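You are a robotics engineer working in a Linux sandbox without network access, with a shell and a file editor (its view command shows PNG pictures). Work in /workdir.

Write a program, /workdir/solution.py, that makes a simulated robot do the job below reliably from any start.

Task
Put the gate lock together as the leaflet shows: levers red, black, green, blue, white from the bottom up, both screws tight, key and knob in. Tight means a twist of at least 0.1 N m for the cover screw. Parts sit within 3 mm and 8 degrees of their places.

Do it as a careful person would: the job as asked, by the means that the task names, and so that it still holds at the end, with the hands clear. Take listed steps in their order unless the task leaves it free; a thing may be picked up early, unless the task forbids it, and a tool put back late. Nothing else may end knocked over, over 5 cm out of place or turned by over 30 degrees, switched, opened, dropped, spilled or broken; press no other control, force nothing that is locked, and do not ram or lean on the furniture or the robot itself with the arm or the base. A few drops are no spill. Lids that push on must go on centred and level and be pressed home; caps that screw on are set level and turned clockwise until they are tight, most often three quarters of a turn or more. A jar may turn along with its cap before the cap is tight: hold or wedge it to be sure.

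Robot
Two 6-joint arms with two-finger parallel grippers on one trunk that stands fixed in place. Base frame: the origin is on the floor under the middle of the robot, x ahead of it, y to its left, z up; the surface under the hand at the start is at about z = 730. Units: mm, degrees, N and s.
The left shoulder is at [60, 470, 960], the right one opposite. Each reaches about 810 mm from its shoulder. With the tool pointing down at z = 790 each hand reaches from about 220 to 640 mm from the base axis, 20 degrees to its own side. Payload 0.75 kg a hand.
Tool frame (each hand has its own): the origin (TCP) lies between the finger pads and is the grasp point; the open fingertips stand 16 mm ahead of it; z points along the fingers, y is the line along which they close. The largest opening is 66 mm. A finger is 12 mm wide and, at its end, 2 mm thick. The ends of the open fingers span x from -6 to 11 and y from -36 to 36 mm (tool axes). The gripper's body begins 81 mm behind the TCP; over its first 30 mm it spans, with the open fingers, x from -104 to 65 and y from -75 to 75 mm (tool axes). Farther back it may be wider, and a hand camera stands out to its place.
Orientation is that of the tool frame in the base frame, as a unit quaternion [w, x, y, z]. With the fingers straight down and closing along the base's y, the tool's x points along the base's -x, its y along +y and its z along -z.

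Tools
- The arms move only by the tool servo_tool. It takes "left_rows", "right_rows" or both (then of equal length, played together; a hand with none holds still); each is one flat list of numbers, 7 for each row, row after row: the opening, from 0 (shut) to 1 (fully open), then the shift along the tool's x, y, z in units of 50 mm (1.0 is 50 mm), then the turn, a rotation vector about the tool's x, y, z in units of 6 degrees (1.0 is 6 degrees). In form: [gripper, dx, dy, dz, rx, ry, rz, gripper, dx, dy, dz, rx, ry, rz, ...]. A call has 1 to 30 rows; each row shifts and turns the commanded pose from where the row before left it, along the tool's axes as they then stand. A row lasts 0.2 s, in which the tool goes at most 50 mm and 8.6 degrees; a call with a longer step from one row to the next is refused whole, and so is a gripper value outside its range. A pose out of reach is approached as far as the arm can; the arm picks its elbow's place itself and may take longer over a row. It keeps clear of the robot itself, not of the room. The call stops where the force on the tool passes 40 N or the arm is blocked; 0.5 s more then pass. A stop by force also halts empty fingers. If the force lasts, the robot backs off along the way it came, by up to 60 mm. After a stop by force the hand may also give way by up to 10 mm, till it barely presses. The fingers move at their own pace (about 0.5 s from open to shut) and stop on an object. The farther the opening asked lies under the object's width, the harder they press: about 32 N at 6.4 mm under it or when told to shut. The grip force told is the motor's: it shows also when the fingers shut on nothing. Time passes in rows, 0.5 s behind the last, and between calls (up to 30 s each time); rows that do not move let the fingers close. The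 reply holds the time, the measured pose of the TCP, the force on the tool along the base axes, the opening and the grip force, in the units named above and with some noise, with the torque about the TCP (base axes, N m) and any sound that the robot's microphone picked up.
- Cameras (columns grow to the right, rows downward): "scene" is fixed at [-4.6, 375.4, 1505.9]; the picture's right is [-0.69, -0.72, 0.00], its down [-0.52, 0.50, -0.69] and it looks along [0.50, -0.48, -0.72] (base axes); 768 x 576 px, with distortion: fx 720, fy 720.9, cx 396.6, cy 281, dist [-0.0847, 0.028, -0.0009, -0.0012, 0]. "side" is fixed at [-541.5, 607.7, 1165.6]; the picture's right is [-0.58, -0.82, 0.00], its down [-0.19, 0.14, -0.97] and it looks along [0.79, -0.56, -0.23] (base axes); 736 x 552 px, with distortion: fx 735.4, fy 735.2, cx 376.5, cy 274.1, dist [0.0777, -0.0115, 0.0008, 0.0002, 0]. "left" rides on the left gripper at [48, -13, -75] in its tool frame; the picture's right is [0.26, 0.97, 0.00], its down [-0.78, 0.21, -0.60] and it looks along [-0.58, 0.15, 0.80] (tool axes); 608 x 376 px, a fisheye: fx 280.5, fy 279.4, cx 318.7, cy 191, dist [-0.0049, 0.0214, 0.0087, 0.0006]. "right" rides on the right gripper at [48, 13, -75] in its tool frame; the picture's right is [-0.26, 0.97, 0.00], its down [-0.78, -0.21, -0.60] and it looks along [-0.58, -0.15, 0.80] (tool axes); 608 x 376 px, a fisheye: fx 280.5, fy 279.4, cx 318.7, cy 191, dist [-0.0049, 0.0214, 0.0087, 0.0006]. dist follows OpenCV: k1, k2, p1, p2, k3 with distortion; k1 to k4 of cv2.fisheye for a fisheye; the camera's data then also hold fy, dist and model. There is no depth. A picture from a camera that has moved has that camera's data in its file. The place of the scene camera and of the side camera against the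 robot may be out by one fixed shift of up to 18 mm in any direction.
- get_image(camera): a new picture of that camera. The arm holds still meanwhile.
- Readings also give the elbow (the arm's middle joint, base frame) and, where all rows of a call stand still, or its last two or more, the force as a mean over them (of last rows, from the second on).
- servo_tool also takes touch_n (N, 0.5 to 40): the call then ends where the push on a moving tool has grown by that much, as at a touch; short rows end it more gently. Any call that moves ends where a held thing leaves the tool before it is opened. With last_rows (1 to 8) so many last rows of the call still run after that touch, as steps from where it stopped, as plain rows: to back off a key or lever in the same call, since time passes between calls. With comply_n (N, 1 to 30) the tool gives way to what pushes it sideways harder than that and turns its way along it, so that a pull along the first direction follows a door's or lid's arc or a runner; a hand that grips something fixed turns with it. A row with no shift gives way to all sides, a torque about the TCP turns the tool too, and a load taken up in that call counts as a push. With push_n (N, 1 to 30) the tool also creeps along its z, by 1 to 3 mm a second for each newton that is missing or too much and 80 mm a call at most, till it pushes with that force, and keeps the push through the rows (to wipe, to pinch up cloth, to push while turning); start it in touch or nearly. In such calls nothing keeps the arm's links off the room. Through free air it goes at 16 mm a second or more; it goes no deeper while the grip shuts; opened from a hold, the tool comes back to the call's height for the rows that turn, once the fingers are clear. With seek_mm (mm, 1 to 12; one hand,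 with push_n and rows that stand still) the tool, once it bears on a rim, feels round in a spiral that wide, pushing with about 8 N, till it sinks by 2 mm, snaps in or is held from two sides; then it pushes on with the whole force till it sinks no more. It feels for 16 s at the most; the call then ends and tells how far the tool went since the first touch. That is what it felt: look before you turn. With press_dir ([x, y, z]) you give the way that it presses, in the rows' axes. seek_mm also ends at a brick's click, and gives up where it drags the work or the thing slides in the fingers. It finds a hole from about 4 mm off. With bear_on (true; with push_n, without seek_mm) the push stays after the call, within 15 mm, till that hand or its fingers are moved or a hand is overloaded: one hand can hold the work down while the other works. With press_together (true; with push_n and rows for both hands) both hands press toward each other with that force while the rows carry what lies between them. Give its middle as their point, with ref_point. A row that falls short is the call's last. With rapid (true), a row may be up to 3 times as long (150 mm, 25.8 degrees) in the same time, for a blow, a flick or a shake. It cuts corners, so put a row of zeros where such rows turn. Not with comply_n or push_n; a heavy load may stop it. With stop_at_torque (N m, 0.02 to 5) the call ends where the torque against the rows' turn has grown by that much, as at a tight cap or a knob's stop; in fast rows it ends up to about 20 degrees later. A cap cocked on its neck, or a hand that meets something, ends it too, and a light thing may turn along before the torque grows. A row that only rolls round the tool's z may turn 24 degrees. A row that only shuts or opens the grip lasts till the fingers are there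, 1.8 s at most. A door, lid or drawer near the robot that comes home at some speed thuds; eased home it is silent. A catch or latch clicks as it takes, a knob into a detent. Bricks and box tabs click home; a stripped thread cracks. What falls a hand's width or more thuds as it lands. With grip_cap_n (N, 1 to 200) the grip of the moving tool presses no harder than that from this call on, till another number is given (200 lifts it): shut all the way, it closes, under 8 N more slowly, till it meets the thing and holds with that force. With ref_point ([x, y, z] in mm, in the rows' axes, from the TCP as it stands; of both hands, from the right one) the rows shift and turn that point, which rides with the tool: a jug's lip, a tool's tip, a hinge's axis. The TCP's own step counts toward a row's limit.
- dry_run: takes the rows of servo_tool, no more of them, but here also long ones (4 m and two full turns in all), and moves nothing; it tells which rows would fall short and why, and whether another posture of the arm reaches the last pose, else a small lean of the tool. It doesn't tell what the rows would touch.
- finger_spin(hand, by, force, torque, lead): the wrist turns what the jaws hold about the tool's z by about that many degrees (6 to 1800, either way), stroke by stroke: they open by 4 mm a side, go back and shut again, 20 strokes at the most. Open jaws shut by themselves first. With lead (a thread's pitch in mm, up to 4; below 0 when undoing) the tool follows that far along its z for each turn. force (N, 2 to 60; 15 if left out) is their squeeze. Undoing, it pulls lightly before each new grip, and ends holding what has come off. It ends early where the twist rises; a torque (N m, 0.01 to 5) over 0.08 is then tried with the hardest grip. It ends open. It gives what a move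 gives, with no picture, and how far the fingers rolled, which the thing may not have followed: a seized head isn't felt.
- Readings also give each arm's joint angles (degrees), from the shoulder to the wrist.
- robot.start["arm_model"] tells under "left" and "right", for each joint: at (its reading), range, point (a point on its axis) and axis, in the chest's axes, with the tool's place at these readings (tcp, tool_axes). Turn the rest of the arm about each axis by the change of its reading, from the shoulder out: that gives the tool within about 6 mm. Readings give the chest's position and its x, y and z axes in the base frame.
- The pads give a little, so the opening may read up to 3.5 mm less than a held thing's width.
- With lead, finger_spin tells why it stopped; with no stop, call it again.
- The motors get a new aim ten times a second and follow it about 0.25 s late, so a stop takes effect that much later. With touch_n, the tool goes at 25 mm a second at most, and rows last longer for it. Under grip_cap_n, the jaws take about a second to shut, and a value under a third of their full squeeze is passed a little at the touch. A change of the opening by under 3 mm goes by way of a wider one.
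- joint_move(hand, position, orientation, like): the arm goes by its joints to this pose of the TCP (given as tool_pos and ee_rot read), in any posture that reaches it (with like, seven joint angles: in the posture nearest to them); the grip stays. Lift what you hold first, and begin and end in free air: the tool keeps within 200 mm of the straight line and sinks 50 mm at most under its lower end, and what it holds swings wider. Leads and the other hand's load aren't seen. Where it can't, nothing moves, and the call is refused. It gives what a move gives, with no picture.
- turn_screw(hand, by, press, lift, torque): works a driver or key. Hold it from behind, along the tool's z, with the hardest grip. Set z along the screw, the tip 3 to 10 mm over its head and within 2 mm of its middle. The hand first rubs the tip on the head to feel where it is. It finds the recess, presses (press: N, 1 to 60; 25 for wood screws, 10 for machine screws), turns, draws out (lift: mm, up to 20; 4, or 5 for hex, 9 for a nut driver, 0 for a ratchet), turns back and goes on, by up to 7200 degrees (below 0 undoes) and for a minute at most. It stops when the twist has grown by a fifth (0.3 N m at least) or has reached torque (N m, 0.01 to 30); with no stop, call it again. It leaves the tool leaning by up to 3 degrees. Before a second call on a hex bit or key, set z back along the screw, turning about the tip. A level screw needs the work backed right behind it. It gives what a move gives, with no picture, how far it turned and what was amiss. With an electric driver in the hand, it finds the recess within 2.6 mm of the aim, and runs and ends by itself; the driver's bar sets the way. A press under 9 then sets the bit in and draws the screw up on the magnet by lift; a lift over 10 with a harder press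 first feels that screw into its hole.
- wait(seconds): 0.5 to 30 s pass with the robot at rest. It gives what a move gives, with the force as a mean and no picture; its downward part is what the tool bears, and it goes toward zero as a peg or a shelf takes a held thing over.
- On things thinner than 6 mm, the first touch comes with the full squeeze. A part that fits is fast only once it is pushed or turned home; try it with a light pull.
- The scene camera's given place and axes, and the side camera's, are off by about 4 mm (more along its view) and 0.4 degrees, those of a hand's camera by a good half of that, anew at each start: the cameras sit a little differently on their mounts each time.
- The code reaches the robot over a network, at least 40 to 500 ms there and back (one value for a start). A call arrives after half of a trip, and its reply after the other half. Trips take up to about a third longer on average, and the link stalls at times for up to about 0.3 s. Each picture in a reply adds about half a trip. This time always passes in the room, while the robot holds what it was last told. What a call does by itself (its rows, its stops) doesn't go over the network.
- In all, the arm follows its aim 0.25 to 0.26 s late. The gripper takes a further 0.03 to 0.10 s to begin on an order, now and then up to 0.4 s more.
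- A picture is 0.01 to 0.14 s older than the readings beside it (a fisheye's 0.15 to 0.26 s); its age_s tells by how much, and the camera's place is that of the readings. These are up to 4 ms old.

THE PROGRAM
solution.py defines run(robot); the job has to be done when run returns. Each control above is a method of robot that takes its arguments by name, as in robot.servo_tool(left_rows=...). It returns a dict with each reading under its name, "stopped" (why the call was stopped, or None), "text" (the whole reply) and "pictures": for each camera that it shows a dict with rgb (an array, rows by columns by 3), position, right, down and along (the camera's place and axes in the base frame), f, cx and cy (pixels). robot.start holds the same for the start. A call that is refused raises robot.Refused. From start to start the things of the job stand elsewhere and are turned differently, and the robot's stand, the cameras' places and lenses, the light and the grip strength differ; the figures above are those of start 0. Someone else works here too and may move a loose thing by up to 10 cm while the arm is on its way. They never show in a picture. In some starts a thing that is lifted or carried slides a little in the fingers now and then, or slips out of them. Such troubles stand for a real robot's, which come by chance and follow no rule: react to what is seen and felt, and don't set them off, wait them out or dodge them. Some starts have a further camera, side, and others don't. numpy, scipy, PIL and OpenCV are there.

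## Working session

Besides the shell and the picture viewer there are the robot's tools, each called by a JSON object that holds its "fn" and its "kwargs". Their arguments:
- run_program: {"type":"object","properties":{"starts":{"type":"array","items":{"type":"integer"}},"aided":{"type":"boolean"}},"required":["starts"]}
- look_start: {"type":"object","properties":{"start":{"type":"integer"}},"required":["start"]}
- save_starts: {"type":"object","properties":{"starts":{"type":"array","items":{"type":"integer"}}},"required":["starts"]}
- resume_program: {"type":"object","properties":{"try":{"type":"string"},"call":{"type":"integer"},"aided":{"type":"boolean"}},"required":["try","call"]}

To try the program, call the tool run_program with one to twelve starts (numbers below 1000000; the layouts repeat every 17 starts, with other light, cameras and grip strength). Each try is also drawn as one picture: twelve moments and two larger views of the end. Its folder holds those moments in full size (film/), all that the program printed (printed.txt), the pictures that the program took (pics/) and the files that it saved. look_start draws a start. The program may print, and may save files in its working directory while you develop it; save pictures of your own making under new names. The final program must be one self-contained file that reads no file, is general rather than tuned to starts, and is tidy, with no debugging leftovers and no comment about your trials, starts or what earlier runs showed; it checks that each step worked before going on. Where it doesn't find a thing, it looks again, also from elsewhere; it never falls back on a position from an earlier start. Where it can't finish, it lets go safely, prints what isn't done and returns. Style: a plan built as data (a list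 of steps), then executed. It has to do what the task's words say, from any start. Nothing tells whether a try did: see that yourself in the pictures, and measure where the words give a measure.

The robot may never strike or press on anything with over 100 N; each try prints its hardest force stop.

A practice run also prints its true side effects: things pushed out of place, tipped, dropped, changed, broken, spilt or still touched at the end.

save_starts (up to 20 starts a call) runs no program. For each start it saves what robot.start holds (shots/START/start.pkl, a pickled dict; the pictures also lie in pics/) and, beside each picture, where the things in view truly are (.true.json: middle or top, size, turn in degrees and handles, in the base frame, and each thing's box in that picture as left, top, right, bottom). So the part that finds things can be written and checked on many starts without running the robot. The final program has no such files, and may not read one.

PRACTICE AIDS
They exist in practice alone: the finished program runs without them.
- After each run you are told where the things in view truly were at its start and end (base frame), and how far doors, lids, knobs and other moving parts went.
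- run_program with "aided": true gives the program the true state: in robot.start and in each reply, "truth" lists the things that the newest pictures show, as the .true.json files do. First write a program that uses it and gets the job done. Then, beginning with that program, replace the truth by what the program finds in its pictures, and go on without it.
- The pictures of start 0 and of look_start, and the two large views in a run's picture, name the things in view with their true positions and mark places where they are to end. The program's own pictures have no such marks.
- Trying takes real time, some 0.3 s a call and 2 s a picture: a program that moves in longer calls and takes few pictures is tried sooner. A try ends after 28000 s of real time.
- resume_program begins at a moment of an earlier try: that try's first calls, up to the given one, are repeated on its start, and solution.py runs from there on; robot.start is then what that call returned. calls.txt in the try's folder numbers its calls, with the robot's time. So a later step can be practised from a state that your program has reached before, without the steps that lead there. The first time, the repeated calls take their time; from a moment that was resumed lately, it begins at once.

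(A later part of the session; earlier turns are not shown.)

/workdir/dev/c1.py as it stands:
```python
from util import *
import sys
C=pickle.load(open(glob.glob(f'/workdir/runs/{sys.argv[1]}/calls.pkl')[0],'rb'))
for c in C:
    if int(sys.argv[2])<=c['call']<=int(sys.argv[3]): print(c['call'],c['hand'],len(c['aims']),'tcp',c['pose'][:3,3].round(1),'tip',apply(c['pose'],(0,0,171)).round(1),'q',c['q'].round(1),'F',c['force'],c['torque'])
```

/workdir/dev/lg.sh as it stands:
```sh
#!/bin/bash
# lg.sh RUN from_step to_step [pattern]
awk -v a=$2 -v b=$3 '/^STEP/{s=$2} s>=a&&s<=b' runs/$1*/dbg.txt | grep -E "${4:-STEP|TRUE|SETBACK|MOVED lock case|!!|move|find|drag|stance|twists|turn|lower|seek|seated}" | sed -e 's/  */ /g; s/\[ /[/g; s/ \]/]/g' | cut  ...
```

View /workdir/runs/061_start92/film.png

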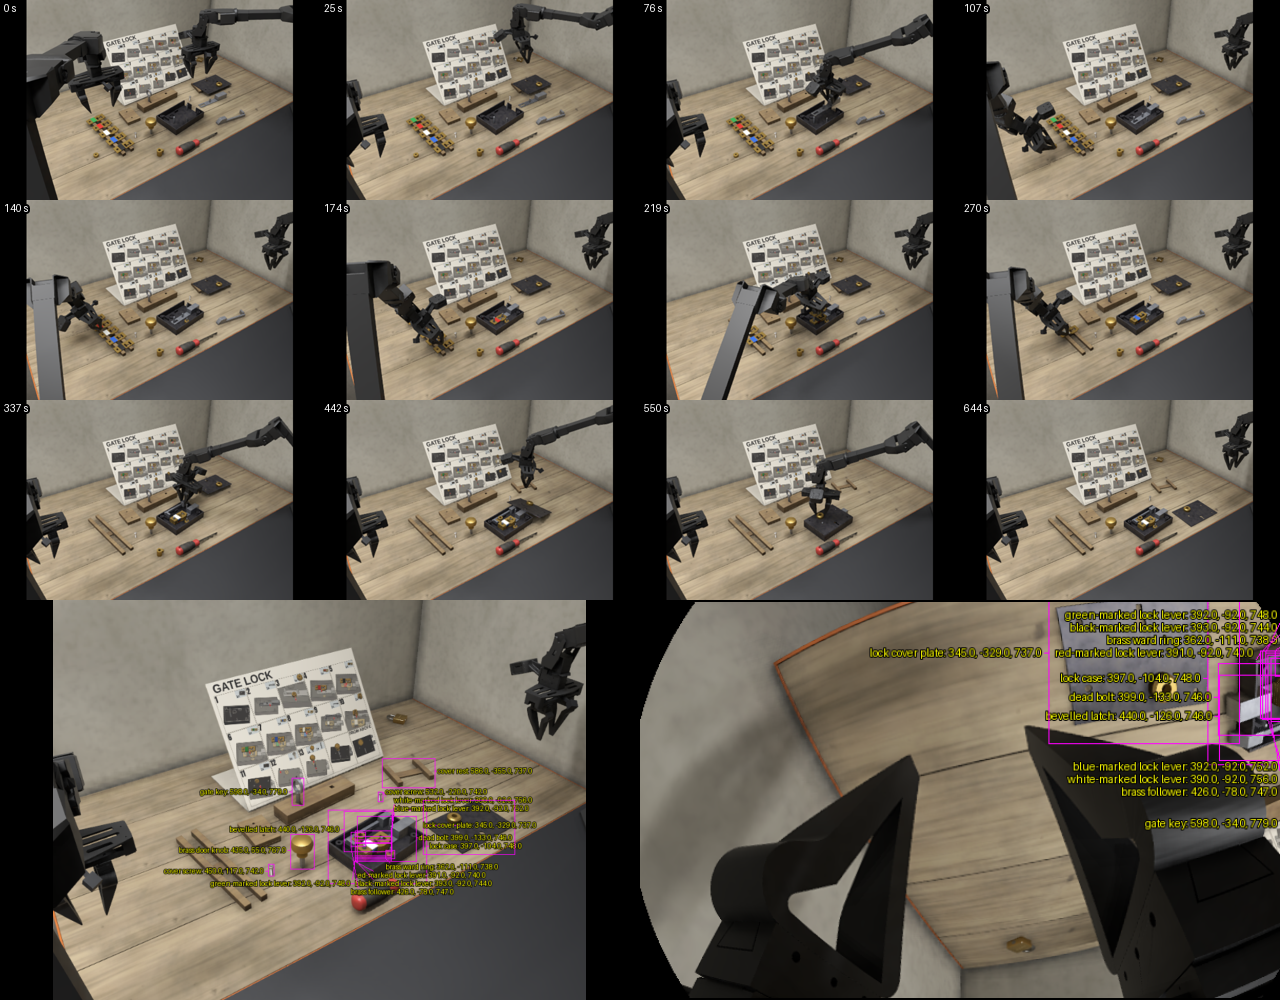

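```bash
cd /workdir; dev/lg.sh 061_start92 0 10 "STEP|TRUE|SETBACK|MOVED|seated"; ls runs/061_start92/film; cd dev; python3 vf.py 061_start92 182,203,185,209 1.5
```

```text
STEP 0 find the parts call 0 t 0.0 wall 0
 TRUE 0 
STEP 1 put the bolt in call 20 t 30.6 wall 287
 seated bolt True [-0.17 -0.42 -0.2 -0.03 -0.03 0.06]
 TRUE 1 bolt [-0.2 -1.2 0. 0.]
STEP 2 put the ring in call 49 t 90.2 wall 356
 seated ring True [-0.2 0.52 0.01 -0.01 -0.01 -0.01]
 TRUE 2 ring [0.8 -0. 0. -47.]
STEP 3 put the red lever in call 77 t 125.4 wall 424
 seated red lever True [0.39 0.1 -0.18 0.03 0.04 -0.26]
 TRUE 3 red lever [-0.4 0.7 0. 0.]
STEP 4 put the black lever in call 110 t 166.2 wall 490
 seated black lever True [-0.37 0.02 0.03 -0.01 0.03 0.32]
 TRUE 4 black lever [-0.2 -0.6 0. 0.]
STEP 5 put the green lever in call 140 t 203.0 wall 551
 seated green lever True [-0.29 0.09 0.04 -0. 0.04 0.21]
 TRUE 5 green lever [-0.4 -0.1 0. 0.]
STEP 6 put the blue lever in call 167 t 231.3 wall 591
 seated blue lever True [-0.28 -0.09 0.14 0.03 0.04 -0.4]
 TRUE 6 blue lever [-0.4 -0.4 0. -1.]
STEP 7 put the white lever in call 196 t 263.2 wall 645
 seated white lever True [-0.07 0.22 0.11 0.01 -0.01 0.24]
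 TRUE 7 white lever [0.4 0.2 0. 0.]
STEP 8 put the latch in call 223 t 294.7 wall 702
 seated latch True [-0.32 0.35 0.04 0.01 -0.06 -0.27]
 TRUE 8 latch [0.4 -0.3 0. -1.]
STEP 9 put the follower in call 258 t 341.2 wall 806
 seated follower True [0.4 -0.05 -0. -0.14 -0.01 -0.38]
 TRUE 9 follower [-0. 0.1 0. 0.]
STEP 10 draw the case nearer call 301 t 404.7 wall 900
 MOVED lock case [444.0, -96.0, 748.0] [396.0, -104.0, 748.0] -80.0 -82.0
 MOVED dead bolt [447.0, -125.0, 746.0] [399.0, -134.0, 746.0] -80.0 -81.0
 MOVED brass ward ring [409.0, -104.0, 738.0] [361.0, -111.0, 738.0] -126.0 -128.0
 MOVED red-marked lock lever [437.0, -85.0, 740.0] [390.0, -93.0, 740.0] -79.0 -81.0
 MOVED black-marked lock lever [440.0, -84.0, 744.0] [393.0, -92.0, 744.0] -79.0 -81.0
 MOVED green-marked lock lever [438.0, -85.0, 748.0] [391.0, -92.0, 748.0] -79.0 -81.0
 MOVED blue-marked lock lever [438.0, -84.0, 752.0] [391.0, -92.0, 752.0] -80.0 -81.0
 MOVED white-marked lock lever [437.0, -85.0, 756.0] [390.0, -93.0, 756.0] -79.0 -81.0
 MOVED bevelled latch [487.0, -118.0, 746.0] [440.0, -127.0, 746.0] -81.0 -82.0
 MOVED brass follower [472.0, -70.0, 747.0] [425.0, -79.0, 747.0] -80.0 -82.0
 TRUE 10 
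00_0s.png
01_25s.png
02_76s.png
03_107s.png
04_140s.png
05_174s.png
06_219s.png
07_270s.png
08_337s.png
09_442s.png
10_550s.png
11_644s.png
```

View /workdir/m1.png

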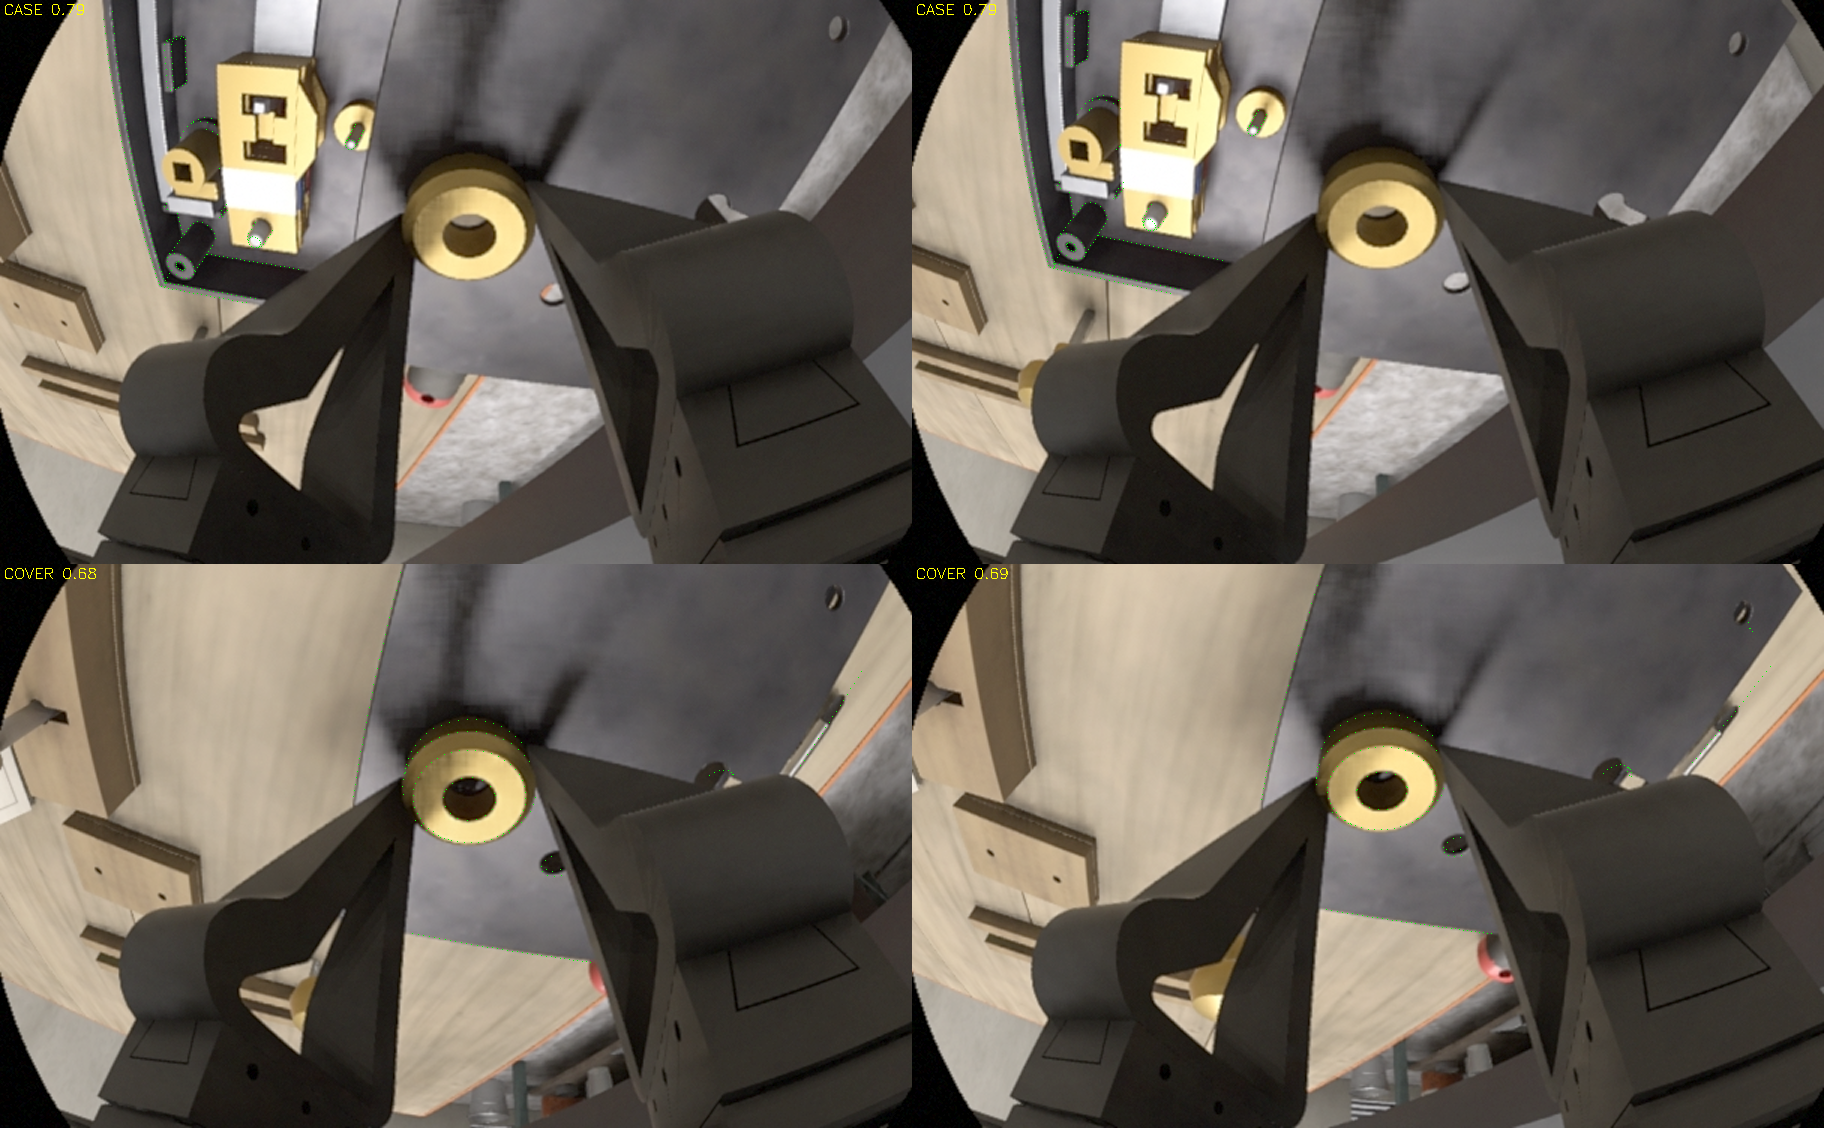

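```bash
cd /workdir; for s in 85 87 88 89 90 93; do echo == $s; dev/lg.sh 061_start$s 9 11 "STEP|TRUE|SETBACK|lower|grope|lineup|COVER|find|move"| tail -n 32 | grep -v "^ #.*c.*CASE" | awk '/STEP 11/{p=1} p'; done; python3 - <<'E'
import pickle,sys
sys.path.insert(0,'/workdir/dev')
import json,glob
for s in (88,92):
    f=sorted(glob.glob(f'/workdir/runs/061_start{s}/pics/*'))
    print(len(f),f[-3:])
E
```

```text
== 85
STEP 11 put the cover in call 334 t 417.6 wall 958
 move right lean 0 w 32 cost 9.0 True [557.65 -350.44 743.48] [467.7 -99.95 759.26]
 #190 c336 COVER 0.66/886 [-0.25 -0.75 -0.59 0.63 0.23 -0.15]
 #191 c336 COVER 0.66/886 [-0.25 -0.75 -0.59 0.63 0.23 -0.15]
 lower [-0.5 0.72 -0.15] [-4.3 -0.7 0.2]
 #192 c344 COVER 0.61/771 [-0.08 -0.3 -0.32 0.04 -0.19 0.16]
 #193 c344 COVER 0.60/770 [-0.09 -0.32 -0.34 0.02 -0.19 0.15]
 move right lean 0 w 32 cost 6.2 True [546.01 -352.51 787.47] [467.7 -99.95 759.26]
 #194 c346 COVER 0.51/654 [0.01 -0.31 -0.45 -0. -0.07 0.25]
 #195 c346 COVER 0.51/650 [-0.04 -0.35 -0.52 -0.07 -0.05 0.28]
 #198 c349 COVER 0.60/761 [0.12 -0.28 -0.47 -0.2 -0.11 0.23]
 #199 c349 COVER 0.59/757 [0.13 -0.33 -0.53 -0.27 -0.12 0.22]
 lineup [0.65 0.21 -0.34] [-5.4 -5.5 -2.6] [41. 63. 39. -1. 81. 99.]
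 lower [0.14 -0.19 -0.2] [1.3 -0.2 6.]
 lower [0.14 -0.19 -0.2] [1.3 -0.2 6.]
 #202 c360 COVER 0.67/839 [-0.11 0.4 -0.8 -0.04 0.28 -0.67]
 #203 c360 COVER 0.66/836 [-0.11 0.41 -0.8 -0.06 0.27 -0.68]
 TRUE 11 cover [0. 0. 0.6 -1.]
== 87
STEP 11 put the cover in call 416 t 532.1 wall 1389
 move right lean 0 w 32 cost 1.5 True [540. -467.16 745.05] [454.95 -247.05 759.45]
 #208 c418 COVER 0.69/835 [1.3 -1.13 -0.5 -0.7 -0.2 0.34]
 #209 c418 COVER 0.69/835 [1.31 -1.14 -0.49 -0.69 -0.2 0.34]
 lower [-1. 0.39 -0.32] [0.7 0.2 0.2]
 #210 c425 COVER 0.60/499 [-0.47 -0.2 0.41 0.32 0.03 0.53]
 #211 c425 COVER 0.61/501 [-0.48 -0.23 0.45 0.32 0.03 0.57]
 move right lean 0 w 32 cost 0.9 True [540.3 -465.96 789.64] [454.95 -247.05 759.45]
 #212 c428 COVER 0.63/519 [-0.06 0.14 -0.82 -0.23 0.52 0.83]
 #213 c428 COVER 0.63/527 [0.25 0.31 -1.47 -1.02 0.88 1.13]
 #216 c431 COVER 0.67/560 [-0.32 -0.13 -0.14 0.74 0.23 0.8]
 #217 c431 COVER 0.68/564 [-0.29 -0.11 -0.23 0.83 0.32 0.89]
 lineup [1.85 1.31 2.36] [-4. -3.4 0.3] [31. 41. 82. -2. 57. -95.]
 lower [2.06 1.28 8.2] [-1.1 -0.4 5.8]
 grope 1.2 True 8.2 [-0.36 0.47 5.69] [2.4 0.9 -7.5]
 lower [-0.19 0.61 5.13] [-5.7 -3.1 6.3]
 grope 1.2 True 5.1 [-0.59 0.86 2.07] [1.2 0.9 -7.2]
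 lower [-0.05 0.3 1.26] [-4.3 -2.2 12.6]
 lower [0.13 0.37 0.92] [-8. -4.7 16.9]
 #220 c444 COVER 0.67/784 [-1.03 0.42 1.11 0.76 -0.5 -0.36]
 #221 c444 COVER 0.67/782 [-1.03 0.42 1.12 0.77 -0.5 -0.36]
 TRUE 11 cover [-0.9 1.1 0.6 0.]
== 88
STEP 11 put the cover in call 407 t 509.7 wall 1238
 move right lean 0 w 32 cost 1.3 True [499.75 -498.48 742.76] [402.79 -214.9 759.38]
 #206 c409 COVER 0.68/807 [0.68 -2.06 -0.68 -0.65 -0.01 0.07]
 #207 c409 COVER 0.68/806 [0.68 -2.06 -0.68 -0.65 -0.01 0.07]
 lower [0.26 -0.36 0.97] [0.3 0. 0.8]
 #208 c416 COVER 0.63/548 [-0.76 -0.25 0.44 1.2 -4.48 2.15]
 #209 c416 COVER 0.63/551 [-0.77 -0.29 0.53 1.23 -4.48 2.32]
 move right lean 5 w 32 cost 0.6 True [502.57 -500.4 785.47] [402.79 -214.9 759.38]
 #210 c418 COVER 0.68/588 [0.04 -0.04 -0.13 0.18 0.03 0.32]
 #211 c418 COVER 0.68/594 [0.06 -0.03 -0.18 0.22 0.07 0.37]
 #214 c421 COVER 0.65/561 [0.14 -0.03 -0.4 0.38 0.31 0.65]
 #215 c421 COVER 0.69/585 [0.71 0.31 -2.07 -1.43 1.25 1.21]
 lineup [-0.38 -0.07 0.76] [-0.2 0.1 -3.6] [37. 37. 89. -4. 57. -73.]
 lower [0.49 -0.17 1.33] [-3.3 -2.9 2.7]
 lower [0.89 0.26 0.62] [-2.6 -2.9 9.]
 #218 c433 COVER 0.63/718 [-0.31 0.94 -0.24 0.02 0.19 0.35]
 #219 c433 COVER 0.73/831 [-0.11 1.35 0.8 0.77 -0.13 0.26]
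 TRUE 11 cover [0. 0. 0.6 0.]
== 89
STEP 11 put the cover in call 314 t 517.8 wall 1094
 move right lean 10 w 32 cost 3.6 True [516.06 -364.6 740.14] [413.89 -96.44 759.67]
 #182 c316 COVER 0.73/990 [-2.07 -0.09 -0.63 0.72 0.49 0.01]
 #183 c316 COVER 0.73/989 [-2.07 -0.09 -0.63 0.72 0.48 0.01]
 lower [-0.11 1.26 -0.] [1. 0.5 0.9]
 #184 c323 COVER 0.60/783 [-0.84 -0.17 0.36 -0.5 0.08 0.62]
 #185 c323 COVER 0.60/792 [-0.39 0.06 -1.46 -1.16 -0.81 0.21]
 move right lean 10 w 32 cost 2.7 True [516.04 -362.28 782.05] [413.89 -96.44 759.67]
 #186 c325 COVER 0.58/756 [-0.76 -0.24 0.5 -0.52 0.28 0.67]
 #187 c325 COVER 0.58/756 [-0.79 -0.25 0.55 -0.5 0.27 0.68]
 #190 c328 COVER 0.63/830 [-0.76 -0.28 0.79 -0.59 0.19 0.7]
 #191 c328 COVER 0.63/831 [-0.78 -0.28 0.82 -0.57 0.19 0.71]
 lineup [-0.54 -0.24 0.49] [-4. -3.7 -4.5] [43. 52. 61. 9. 68. 88.]
 lower [0.4 -0.01 5.18] [-4.5 -5. 0.6]
 grope 1.2 True 5.2 [-0.18 -0.63 3.28] [4.1 3.5 -7.7]
 lower [0.07 -0.1 0.29] [-0.7 -0.8 -1.4]
 lower [0.07 -0.1 0.29] [-0.7 -0.8 -1.4]
 #194 c340 COVER 0.67/880 [0. -0.34 0.44 0.52 0.49 -0.21]
 #195 c340 COVER 0.67/881 [0. -0.35 0.44 0.53 0.5 -0.22]
 TRUE 11 cover [0. 0. 0.6 0.]
== 90
== 93
STEP 11 put the cover in call 432 t 587.3 wall 1189
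 move right lean 21 w 32 cost 6.8 True [608.42 -407.62 744.12] [455.92 -182.08 758.61]
 #213 c434 COVER 0.52/656 [0.43 -1.06 0.07 0.97 0.34 0.08]
 #214 c434 COVER 0.53/659 [0.58 -1.01 0.06 0.89 0.37 0.09]
 lower [-0.38 0.87 1.] [-6. -1.4 3.3]
 #215 c442 COVER 0.55/649 [0.03 -0.33 -0.09 0.08 -0.31 0.71]
 #216 c442 COVER 0.54/645 [0.08 -0.32 -0.12 0.07 -0.32 0.72]
 move right lean 21 w 32 cost 1.3 True [567.63 -406.39 787.69] [455.92 -182.08 758.61]
 #217 c444 COVER 0.44/518 [0.05 -0.13 -0.27 0.13 -0.18 0.85]
 #218 c444 COVER 0.43/513 [-0.93 0.02 -1.87 -0.79 0.2 1.9]
 #221 c447 COVER 0.54/638 [0.1 -0.32 -0.08 0.01 -0.14 0.85]
 #222 c447 COVER 0.54/649 [0.08 -0.38 -0.11 -0.03 -0.16 0.88]
 lineup [-0.72 -1.48 -1.17] [-0.8 -1.3 -3.7] [45. 50. 67. -23. 68. 110.]
 lower [0.29 -0.7 -0.36] [0. -0.1 -3.1]
 lower [0.29 -0.7 -0.36] [0. -0.1 -3.1]
 #225 c457 COVER 0.58/692 [1.48 0.46 -0.85 0.1 0.06 -0.27]
 #226 c457 COVER 0.59/698 [1.52 0.48 -0.86 0.07 0.06 -0.27]
 TRUE 11 cover [0. 0. 0.6 -1.]
286 ['/workdir/runs/061_start88/pics/817_right.png', '/workdir/runs/061_start88/pics/836_right.json', '/workdir/runs/061_start88/pics/836_right.png']
174 ['/workdir/runs/061_start92/pics/499_right.png', '/workdir/runs/061_start92/pics/514_right.json', '/workdir/runs/061_start92/pics/514_right.png']
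```

```bash
cd /workdir; for f in runs/*/dbg.txt; do awk -v f=$f '/^STEP/{s=$0} /!!.*held thing left/{print f, s, "|", $3,$4,$5,$6,$7,$8,$9}' $f; done | cut -c1-170; echo; for f in runs/0[3-6]*/dbg.txt; do echo -n "$f:$(grep -c 'grip .* 0 ->' $f):$(grep 'grip .* 0 ->' $f | head -1 | awk '{print $NF}') "; done | sed 's/runs\///g; s/\/dbg.txt//g'; echo; dev/lg.sh 061_start90 1 1 "." | head -70
```

```text
runs/030_start1/dbg.txt  | 190 stopped in row 9 (left hand):
runs/031_start1/dbg.txt  | 253 stopped in row 1 (left hand):
runs/043_start21/dbg.txt STEP 9 put the follower in call 248 t 331.6 | 285 stopped in row 11 (left hand):
runs/045_start34/dbg.txt STEP 15 tighten the second screw call 695 t 1117.1 | 820 stopped in row 2 (right hand):
runs/045_start34/dbg.txt STEP 15 tighten the second screw call 695 t 1117.1 | 940 stopped in row 2 (right hand):
runs/046_start55/dbg.txt STEP 15 tighten the second screw call 454 t 623.2 | 527 stopped in row 4 (right hand):
runs/046_start55/dbg.txt STEP 17 put the knob in call 622 t 846.4 | 977 stopped in row 5 (right hand):
runs/046_start56/dbg.txt STEP 13 tighten the first screw call 395 t 620.4 | 435 stopped in row 7 (right hand):
runs/046_start56/dbg.txt STEP 13 tighten the first screw call 395 t 620.4 | 478 stopped in row 6 (right hand):
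runs/046_start60/dbg.txt STEP 13 tighten the first screw call 406 t 538.5 | 478 stopped in row 6 (right hand):
runs/046_start60/dbg.txt STEP 13 tighten the first screw call 406 t 538.5 | 489 stopped in row 5 (right hand):
runs/046_start60/dbg.txt STEP 15 tighten the second screw call 1422 t 1860.3 | 1483 stopped in row 6 (right hand):
runs/046_start60/dbg.txt STEP 15 tighten the second screw call 1422 t 1860.3 | 1494 stopped in row 5 (right hand):
runs/046_start60/dbg.txt STEP 15 tighten the second screw call 1422 t 1860.3 | 1505 stopped in row 6 (right hand):
runs/046_start60/dbg.txt STEP 15 tighten the second screw call 1422 t 1860.3 | 1516 stopped in row 6 (right hand):
runs/048_start69/dbg.txt STEP 14 tighten the first screw call 132 t 228.4 wall 170 | 143 stopped in row 1 (right hand):
runs/061_start86/dbg.txt STEP 1 put the bolt in call 20 t 41.0 wall 298 | 35 stopped in row 1 (right hand):
runs/061_start86/dbg.txt STEP 3 put the red lever in call 100 t 241.2 wall 548 | 244 stopped in row 6 (left hand):
runs/061_start90/dbg.txt STEP 1 put the bolt in call 20 t 31.4 wall 289 | 30 stopped in row 1 (right hand):
runs/061_start90/dbg.txt STEP 1 put the bolt in call 20 t 31.4 wall 289 | 47 stopped in row 7 (right hand):
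runs/061_start90/dbg.txt STEP 11 put the cover in call 352 t 471.3 wall 1063 | 366 stopped in row 1 (right hand):
runs/061_start92/dbg.txt STEP 11 put the cover in call 312 t 421.0 wall 948 | 322 stopped in row 27 (right hand):

030_start1:8:32.9 031_start1:8:33.1 032_start1:5:32.8 033_start1:1:33.1 034_start1:0: 035_start1:5:32.8 036_start1:0: 036_start2:0: 036_start3:0: 036_start4:0: 037_start1:19:32.8 037_start2:21:33.4 037_start3:10:33.4 037_start5:6:27.8 038_start1:0: 039_start1:0: 040_start1:7:32.3 041_start1:0: 042_start1:11:33.2 043_start17:6:32.5 043_start18:40:33.3 043_start21:9:33.3 043_start31:8:32.8 044_start1:0: 045_start34:62:32.5 045_start35:0: 045_start36:0: 045_start37:0: 045_start38:0: 045_start39:0: 045_start40:0: 045_start41:85:33.2 045_start42:0: 045_start43:0: 045_start44:0: 045_start46:0: 046_start52:106:32.9 046_start53:18:33.5 046_start54:7:31.0 046_start55:38:24.1 046_start56:122:32.3 046_start57:3:31.1 046_start58:106:33.3 046_start60:193:19.9 047_start69:9:28.6 047_start70:4:32.8 047_start72:9:29.0 048_start69:3:29.2 049_start69:1:29.2 050_start69:1:28.9 051_start69:1:29.2 052_start69:1:28.7 053_start69:9:28.4 054_start69:5:29.0 055_start69:5:28.4 056_start69:3:29.2 057_start69:5:29.0 058_start69:3:29.5 059_start69:17:29.1 060_start69:7:28.5 061_start85:36:33.1 061_start86:4:30.9 061_start87:32:32.8 061_start88:32:32.8 061_start89:32:29.8 061_start90:32:33.2 061_start91:33:26.9 061_start92:13:30.1 061_start93:37:32.2 
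STEP 1 put the bolt in call 20 t 31.4 wall 289
 move right lean 20 w 25 cost 2.7 True [379.36 -348.17 730.] [398.59 -161.38 734.]
 #0 c22 BOLT 0.92/801 [-1.1 -0.27 -0.06 0.05 0.47 0.14]
 #1 c22 BOLT 0.92/801 [-1.1 -0.27 -0.06 0.05 0.47 0.14]
 approach 20 [1.84 -0.46 1.94] [0.03 0.02 0.21]
 approach 5 [0.61 -0.79 -0.49] [0.15 -0.1 -0.05]
 lower [-0.3 -0.5 0.15] [0.8 1.3 1.2]
 reach [-0.3 -0.5 0.15]
 grip right 0 -> 25.4 33.2
 #2 c29 BOLT 0.23/53 [-0.24 1.03 -0.15 0.04 0.29 2.51]
 #3 c29 BOLT 0.59/137 [-6.92 1.1 5.3 0.29 -18.7 2.76]
 move right lean 39 w 25 cost 0.8 True [377.6 -337.36 778.05] [398.59 -161.38 734.]
 !! servo_tool 30 stopped in row 1 (right hand): the held thing left the tool; the commanded pose is now the measured one ["right joints allow a turn about the tool's z o
 SETBACK 30 stopped in row 1 (right hand): the held thing left the tool; the commanded pose is now the measured one
 #4 c37 BOLT 0.88/453 [-2.17 0.57 -0. 0.02 0.01 -1.87]
 #5 c37 BOLT 0.89/456 [0.37 -0.61 0. 0.01 0. -0.06]
 #6 c37 BOLT 0.92/468 [-0.32 0.34 -0.06 0. 0. -0.05]
 find bolt True [378.02 -348.14 730. 0. 0. -83.1]
 move right lean 20 w 25 cost 2.7 True [378.02 -348.14 730.] [398.59 -161.38 734.]
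 #7 c39 BOLT 0.90/782 [-0.6 0.12 -0.27 0.01 0.41 -0.04]
 #8 c39 BOLT 0.90/782 [-0.61 0.12 -0.27 0.01 0.41 -0.04]
 approach 20 [0.63 0.59 0.43] [0.27 -0.02 0.16]
 approach 5 [-0.17 0.69 -0.06] [-0.03 -0.22 -0.02]
 lower [-0.47 -0.34 0.6] [0.4 -0.5 1.9]
 reach [-0.47 -0.34 0.6]
 grip right 0 -> 25.7 32.9
 #9 c46 BOLT 0.74/739 [1.02 -0.28 0.02 0.58 -0.3 0.07]
 #10 c46 BOLT 0.75/751 [1.06 -0.28 0.02 1.04 -0.34 0.15]
 move right lean 21 w 25 cost 0.7 True [376.58 -348.04 772.34] [398.59 -161.38 734.]
 !! servo_tool 47 stopped in row 7 (right hand): the held thing left the tool; the commanded pose is now the measured one ["right joints allow a turn about the tool's z o
 SETBACK 47 stopped in row 7 (right hand): the held thing left the tool; the commanded pose is now the measured one
 #11 c54 BOLT 0.81/377 [-3.12 -0.74 -0.18 -0.01 -0. 1.55]
 #12 c54 BOLT 0.83/348 [0.11 -0.06 -0.17 0. 0.01 -0.4]
 #13 c54 BOLT 0.91/148 [0.02 0.07 -0.01 0. -0.01 -0.04]
 find bolt True [393.21 -295.12 730. 0. 0. -87.34]
 move right lean 20 w 25 cost 2.5 True [393.21 -295.12 730.] [398.28 -161.44 734.]
 #14 c56 BOLT 0.90/761 [-0.49 -0.27 -0.61 0.03 0.48 -0.05]
 #15 c56 BOLT 0.90/760 [-0.49 -0.27 -0.6 0.04 0.48 -0.05]
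 approach 20 [-0.17 -0.11 0.74] [0.29 0.05 -0.25]
 approach 5 [0.28 -1.41 -0.95] [-0.21 0.02 0.27]
 lower [0.57 -0.6 -0.54] [1.8 -0.4 1.1]
 reach [0.57 -0.6 -0.54]
 grip right 0 -> 25.6 33.0
 #16 c63 BOLT 0.76/754 [1.23 -0.26 -0.2 0.45 -0.21 0.1]
 #17 c63 BOLT 0.76/755 [1.26 -0.26 -0.23 0.59 -0.2 0.12]
 move right lean 20 w 25 cost 0.7 True [392.05 -295.1 773.46] [398.28 -161.44 734.]
 #18 c65 BOLT 0.79/785 [1.23 -0.21 -0.16 -0.16 -0.12 0.]
 #19 c65 BOLT 0.80/790 [1.26 -0.2 -0.19 -0.2 -0.11 -0.]
 #20 c65 CASE 0.71/1213 [-1.69 -0.36 0.64 0.11 -0.08 -0.04]
 #21 c65 CASE 0.71/1213 [-1.69 -0.36 0.64 0.12 -0.09 -0.05]
 aim [1.15 -3.37 56.26 3.05 1.01 -0.02]
 approach 15 [0.56 -0.59 -0.34] [-0.24 0.11 0.07]
 #22 c67 BOLT 0.79/786 [1.27 -0.21 -0.21 -0.21 -0.32 -0.04]
 #23 c67 BOLT 0.79/787 [1.3 -0.2 -0.26 -0.3 -0.32 -0.04]
 #24 c67 CASE 0.74/1368 [0.04 0.16 0.69 0.09 -0.07 0.01]
 #25 c67 CASE 0.74/1365 [0.04 0.16 0.7 0.08 -0.07 0.01]
 aim [-0.77 0.33 45.31 2.32 0.96 -0.09]
 approach 5 [0.32 1.06 -0.4] [-0.04 -0.01 -0.06]
 approach 5 [-0.35 -0.3 0.23] [0.12 -0.08 0.15]
 lineup [0.09 -0.09 0.12] [-2.9 -2.6 -3.2] [48. 41. 82. -18. 72. -41.]
 lower [-0.03 0.5 0.3] [1.2 0.3 -2.4]
 lower [-0.03 0.5 0.3] [1.2 0.3 -2.4]
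 #26 c81 BOLT 0.83/790 [1.24 -0.23 -0.23 -0.17 -0.42 -0.01]
 #27 c81 BOLT 0.83/793 [1.27 -0.22 -0.26 -0.23 -0.42 -0.02]
 #28 c81 CASE 0.70/1287 [-0.06 0.06 0.15 -0.07 -0.11 -0.05]
 #29 c81 CASE 0.70/1286 [-0.06 0.06 0.15 -0.07 -0.11 -0.05]
 aim [-1.24 -0.13 -0.15 0.32 0.11 0.09]
 #30 c86 BOLT 0.83/789 [1.2 -0.24 -0.21 -0.09 -0.98 0.01]
 #31 c86 BOLT 0.83/790 [1.23 -0.23 -0.22 -0.11 -1. 0.]
 #32 c86 CASE 0.70/1265 [0.22 -0.12 0.42 -0.05 -0.09 -0.03]
```

View /workdir/runs/061_start86/film.png

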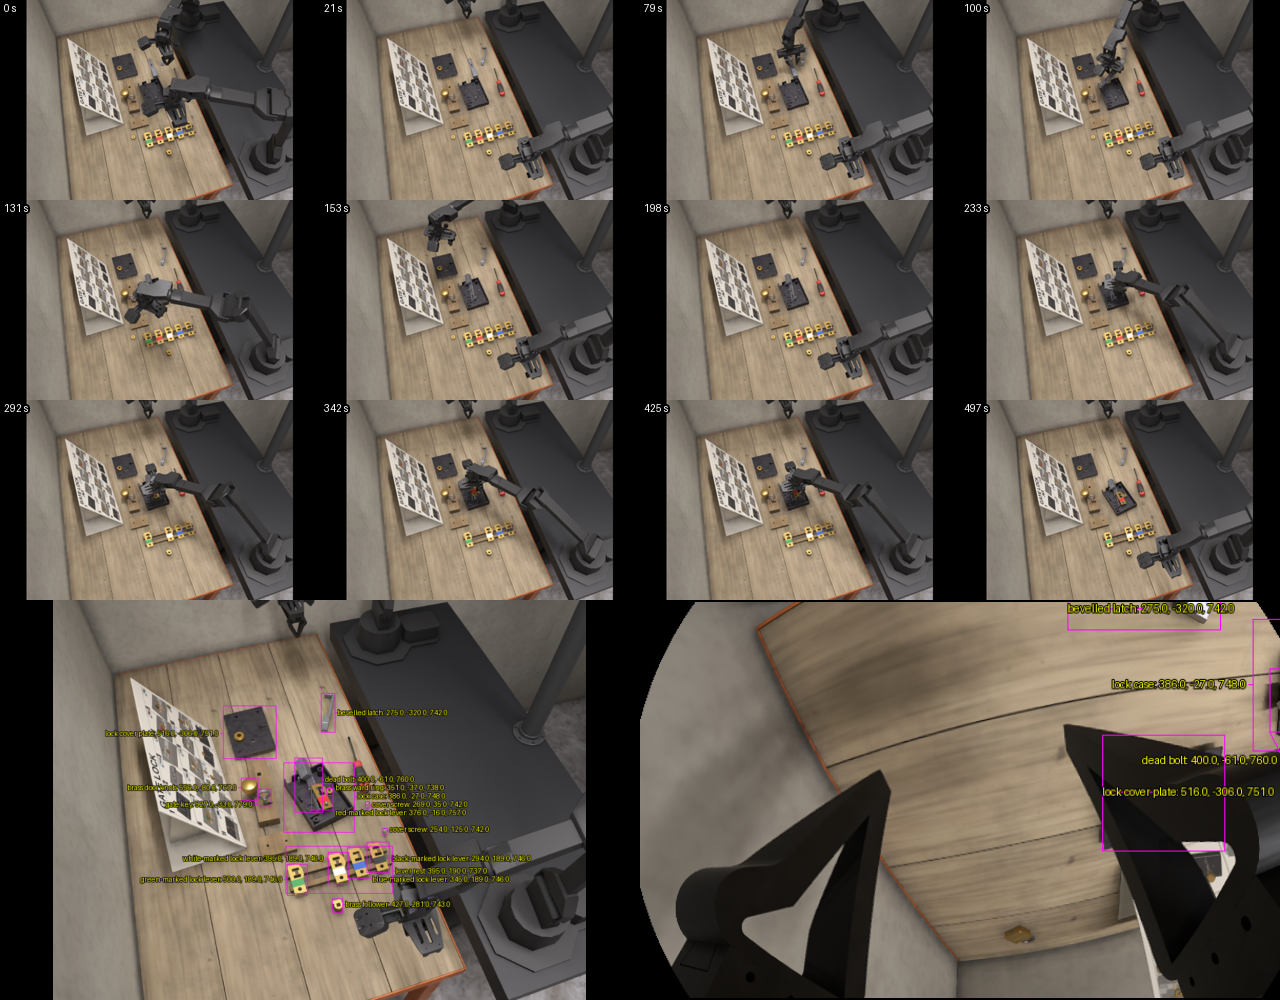

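```bash
cd /workdir; dev/lg.sh 061_start86 1 1 "." | head -50; echo; dev/lg.sh 061_start90 11 11 "." | head -60; cd dev; python3 c1.py 061_start86 27 36;  python3 c1.py 061_start90 26 30; python3 c1.py 061_start90 45 48; python3 c1.py 061_start90 360 367; python3 c1.py 061_start92 319 323
```

```text
STEP 1 put the bolt in call 20 t 41.0 wall 298
 move right lean 10 w 25 cost 3.0 True [362.31 -249.72 730.] [407.88 -94.25 734.]
 #0 c23 BOLT 0.67/746 [-0.43 1.2 -0.85 0.04 0.52 0.12]
 #1 c23 BOLT 0.67/745 [-0.43 1.21 -0.85 0.04 0.52 0.12]
 approach 20 [0.07 0.74 1.38] [-0.11 0.11 0.28]
 approach 5 [-0.56 -0.87 -0.08] [0.04 0.2 -0.26]
 lower [-0.57 -0.42 -2.1] [-1. 0.2 0.7]
 reach [-0.57 -0.42 -2.1]
 grip right 0 -> 25.6 30.9
 #2 c31 BOLT 0.61/563 [0.05 -0.12 -0.46 -0.74 -0.14 0.2]
 #3 c31 BOLT 0.61/575 [0.08 -0.07 -0.57 -1.31 -0.09 0.2]
 move right lean 10 w 25 cost 1.0 True [361.29 -249. 773.8] [407.88 -94.25 734.]
 #4 c34 BOLT 0.13/29 [-0.69 0.11 0.14 0.02 -0.24 0.42]
 #5 c34 BOLT 0.26/59 [-0.99 0.65 -1.68 1.26 6.77 8.52]
 SETBACK 34 the bolt doesn't show between the fingers
 !! servo_tool 35 stopped in row 1 (right hand): the held thing left the tool; the commanded pose is now the measured one ["right joints allow a turn about the tool's z o
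 find bolt False False
 #6 c61 BOLT 0.35/196 [4.91 0.14 -0.12 0.02 -0.03 -3.35]
 #7 c61 BOLT 0.38/205 [6.93 -0.4 0.18 0.01 -0.04 -3.15]
 #8 c61 BOLT 0.42/206 [5.94 -0.93 -0.01 0.01 -0.03 -3.33]
 #9 c61 BOLT 0.29/134 [3.38 -3.42 0.26 -0. -0.04 -1.95]
 #10 c61 BOLT 0.24/73 [1. -2.22 0.24 -0.01 -0. -0.2]
 #11 c61 BOLT 0.32/71 [0.08 -2.82 0.7 0. -0.03 -0.82]
 #12 c61 BOLT 0.22/28 [0.13 -0.06 0. -0. -0. -0.03]
 find bolt True [629.96 -289.7 730. 0. 0. 97.97]
 move right lean 20 w 25 cost 9.2 True [629.96 -289.7 730.] [407.88 -94.25 734.]
 #13 c63 BOLT 0.32/258 [2.07 -9.38 0.06 -0.13 -0.03 -3.27]
 #14 c63 BOLT 0.31/254 [2.1 -9.4 0.08 -0.13 -0.04 -3.27]
 SETBACK 63 the bolt isn't where it was
 #15 c70 BOLT 0.35/243 [5.03 -1.65 0.04 -0.04 -0.03 -1.3]
 #16 c70 BOLT 0.38/252 [9.84 -2.13 0.82 0.01 -0.03 -3.51]
 #17 c70 BOLT 0.38/250 [1.77 -1.12 -0.03 0. -0.02 -2.36]
 find bolt True [635.96 -287.7 730. 0. 0. 97.97]
 move None
 SETBACK 70 the hands can't get at the bolt
 TRUE 1 bolt [8.4 7.3 0. -10.]

STEP 11 put the cover in call 352 t 471.3 wall 1063
 move right lean 0 w 32 cost 1.6 True [501.59 -396.15 744.5] [396.87 -129.43 759.31]
 #202 c354 COVER 0.69/808 [0.25 0.91 -0.58 -0.1 -1.01 0.23]
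 #203 c354 COVER 0.69/806 [0.25 0.92 -0.56 -0.09 -1.01 0.23]
 approach 20 [-0.97 0.97 -0.31] [0.19 -0.05 -0.17]
 approach 5 [1.72 0.61 -0.03] [0.1 0.02 -0.23]
 lower [0.67 1.01 0.86] [2.3 0.1 -0.1]
 reach [0.67 1.01 0.86]
 grip right 0 -> 31.5 33.4
 #204 c361 COVER 0.64/586 [0.18 -0.26 0.35 1.33 -3.44 1.8]
 #205 c361 COVER 0.65/593 [0.2 -0.27 0.34 1.4 -3.41 1.92]
 move right lean 4 w 32 cost 0.8 True [501.42 -396.22 786.89] [396.87 -129.43 759.31]
 #206 c364 COVER 0.64/591 [0.1 0.07 -0.31 0.3 -0. 0.32]
 #207 c364 COVER 0.64/591 [0.14 0.11 -0.43 0.39 0.08 0.37]
 #208 c364 CASE 0.77/813 [-0.21 -0.62 -0.46 -0.11 -0.06 -0.16]
 #209 c364 CASE 0.77/813 [-0.21 -0.63 -0.45 -0.11 -0.07 -0.17]
 !! servo_tool 366 stopped in row 1 (right hand): the held thing left the tool; the commanded pose is now the measured one ["right joints allow a turn about the tool's z 
 SETBACK 366 stopped in row 1 (right hand): the held thing left the tool; the commanded pose is now the measured one
 find cover False False
 find cover True [405.36 -101.38 740.43 -8.33 -3.15 178.07]
 move None
 SETBACK 393 the hands can't get at the cover
 find cover False False
 find cover False False
 find cover False False
 find cover True [394.93 -129.63 763.51 -1.98 -1.21 -88.11]
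 move right lean 0 w 32 cost 1.7 True [394.93 -129.63 763.51] [396.32 -129.27 758.99]
 #210 c435 COVER 0.72/872 [-0.45 -0.5 0.21 1. -1.09 0.22]
 #211 c435 COVER 0.72/872 [-0.46 -0.5 0.19 0.99 -1.09 0.21]
 approach 20 [-0.9 -0.53 0.83] [-0.12 -0.09 -0.13]
 approach 5 [-1.31 -0.42 -1.7] [-0.07 -0.04 0.18]
 lower [0.7 -0.59 -1.] [0.6 0. 1.1]
 reach [0.7 -0.59 -1.]
 grip right 0 -> 31.5 32.6
 #212 c442 COVER 0.65/570 [0.75 -0.18 0.57 0.97 -2.07 2.57]
 #213 c442 COVER 0.67/582 [0.79 -0.19 0.55 1.08 -1.99 2.79]
 move right lean 3 w 32 cost 0.8 True [392.17 -128.73 803.26] [396.32 -129.27 758.99]
 #214 c444 COVER 0.62/547 [0.75 -0.1 0.36 1.03 -2.07 2.45]
 #215 c444 COVER 0.64/555 [0.83 -0.08 0.26 1.21 -1.92 2.73]
 #216 c444 CASE 0.77/817 [0.02 0.01 -0.34 -0.13 -0.11 -0.03]
 #217 c444 CASE 0.77/817 [0.01 0. -0.34 -0.13 -0.12 -0.04]
 approach 15 [-1.25 1.44 -0.67] [-0.21 -0.08 -0.25]
 #218 c447 COVER 0.61/532 [0.67 -0.21 0.66 0.9 -2.12 2.56]
 #219 c447 COVER 0.62/553 [0.7 -0.24 0.69 1.01 -2.05 2.85]
 #220 c447 CASE 0.00/0 [0. 0. 0. 0. 0. 0.]
 #221 c447 CASE 0.00/0 [0. 0. 0. 0. 0. 0.]
 approach 5 [-1.97 1.43 0.51] [0.18 0.24 -0.23]
 approach 5 [0.17 -0.05 -0.54] [-0.18 -0.09 -0.2]
 lineup [0.68 -1.1 -0.63] [0.5 0.2 -3.4] [46. 46. 73. -4. 64. -81.]
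 lower [1.22 -0.43 0.6] [-1. -0.9 -2.3]
 lower [1.22 -0.43 0.6] [-1. -0.9 -2.3]
 grip right 37 -> 37.2 0.0
 #222 c458 COVER 0.66/777 [-0.61 0.2 -0.05 0.05 -0.01 -0.09]
 #223 c458 COVER 0.78/925 [-0.4 0.5 0.83 0.77 -0.2 -0.27]
 TRUE 11 cover [-1. 0.1 0.6 -1.]
27 right 1 tcp [ 362.  -228.7  762.7] tip [ 362.6 -200.3  594.1] q [ 34.1  26.7 116.9  16.   31.9 111.9] F [ 0.7 -0.2  0.6] [-0.05, 0.04, 0.03]
28 right 1 tcp [ 361.3 -229.3  759.4] tip [ 361.2 -201.3  590.7] q [ 34.1  27.2 117.   16.1  31.7 111.4] F [-1.   0.2  0.7] [-0.04, 0.05, 0.01]
29 right 0 tcp [ 361.9 -228.3  759.2] tip [ 362.1 -199.3  590.6] q [ 34.   27.3 116.9  16.7  31.4 110.7] F [-2.  -1.3  3.4] [0.14, 0.1, 0.01]
30 right 4 tcp [ 362.  -227.4  802.4] tip [ 361.9 -197.7  634. ] q [ 34.   20.9 116.3  14.6  38.2 113.1] F [ 0.7  0.8 -6.4] [0.0, -0.07, -0.01]
33 right 22 tcp [ 408.1 -117.   822.3] tip [ 423.8 -142.8  654. ] q [ 48.8  39.6  77.   -9.7  67.  -41. ] F [-1.1 -2.1  0.7] [0.01, 0.03, 0.01]
35 right 2 tcp [ 407.6 -117.4  822.5] tip [ 422.7 -143.6  654.2] q [ 48.8  39.6  76.9  -9.6  67.3 -41.1] F [-0.6 -0.1  0. ] [0.01, 0.06, 0.04]
36 right 12 tcp [384.  -95.6 949.5] tip [386.5 -92.3 778.6] q [48.6 28.2 70.8  1.  79.9 41.3] F [ 0.5  0.9 -0.9] [0.06, -0.04, -0.03]
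26 right 1 tcp [ 381.3 -366.4  760.5] tip [ 389.8 -423.1  599.5] q [ 29.1  27.4 119.3 -28.9  44.6 -49.9] F [0.8 1.3 1.2] [-0.09, 0.07, -0.03]
27 right 0 tcp [ 381.  -366.5  759.4] tip [ 389.4 -423.4  598.4] q [ 29.1  27.6 119.3 -29.   44.5 -49.9] F [1.7 0.4 6.6] [-0.22, 0.1, -0.12]
28 right 4 tcp [ 382.  -365.7  805.4] tip [ 391.3 -422.8  644.5] q [ 29.3  20.5 118.9 -26.2  51.2 -54. ] F [ 0.2 -0.8 -3. ] [0.04, -0.06, 0.08]
30 right 6 tcp [ 383.9 -363.5  810.1] tip [ 395.  -419.2  648.8] q [ 29.4  19.7 118.7 -26.   51.3 -54.1] F [1.  0.5 0.5] [-0.06, 0.06, -0.04]
45 right 4 tcp [ 379.1 -367.4  802.5] tip [ 386.4 -426.1  642. ] q [ 29.4  21.  119.  -26.3  51.5 -51.7] F [-0.3  0.4 -6.2] [0.1, -0.06, 0.04]
47 right 6 tcp [ 395.2 -177.5  824.6] tip [ 409.8 -233.8  663.7] q [ 48.8  35.9  85.4 -19.1  71.9 -40.1] F [ 0.1 -1.3 -0.1] [0.07, -0.01, 0.0]
48 right 3 tcp [ 395.4 -176.6  866.5] tip [ 410.5 -231.9  705.4] q [ 48.8  31.9  83.5 -18.5  77.1 -41.9] F [ 0.2  0.9 -1.5] [0.08, -0.06, 0.05]
360 right 4 tcp [ 467.5 -408.7  808.8] tip [ 466.8 -406.6  637.8] q [  8.5  26.  104.5  -0.6  50.7  78. ] F [ 1.3  0.  -7.1] [-0.05, 0.09, -0.01]
363 right 21 tcp [ 321.3 -147.1  815.5] tip [ 324.  -159.2  644.9] q [ 53.1  27.  101.1  -5.8  55.5 -72.4] F [-1.  -2.  -3.7] [0.19, -0.16, -0.02]
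365 right 4 tcp [ 424.  -107.9  816.6] tip [ 437.3 -114.4  646.2] q [ 47.2  40.4  76.1  -7.2  62.9 -77.9] F [-1.5 -2.8  0.3] [0.06, -0.04, -0.01]
366 right 1 tcp [ 423.8 -107.2  814.3] tip [ 436.2 -113.6  643.8] q [ 47.1  40.8  75.8  -6.9  63.  -78.1] F [ 1.   2.4 -0.5] [-0.05, 0.07, -0.06]
367 right 3 tcp [ 423.8 -107.1  861.1] tip [ 437.9 -112.   690.7] q [ 47.2  36.4  74.2  -6.8  68.2 -78.9] F [-0.3 -0.5 -2.8] [0.03, -0.07, 0.04]
319 right 0 tcp [ 539.5 -410.7  767.7] tip [ 559.  -445.5  601.5] q [ 13.2  39.9  89.8 -20.4  48.6  82.9] F [-3.8 -1.6  0.9] [0.09, -0.16, 0.06]
320 right 4 tcp [ 538.6 -409.9  812.2] tip [ 557.7 -444.3  645.8] q [ 13.2  34.7  89.3 -18.8  54.1  80.3] F [ 2.1 -0.1 -7.1] [-0.05, 0.12, 0.02]
322 right 22 tcp [ 442.  -221.6  817. ] tip [ 445.9 -220.2  646. ] q [ 34.   31.1  93.7  -3.6  55.  -14.9] F [-0.8 -1.8  0.1] [0.07, 0.0, 0.04]
323 right 3 tcp [ 444.7 -220.1  860.7] tip [ 450.5 -218.2  689.8] q [ 34.   26.9  91.2  -3.8  61.  -15. ] F [ 0.5 -0.2 -1.3] [0.07, -0.07, 0.04]
```

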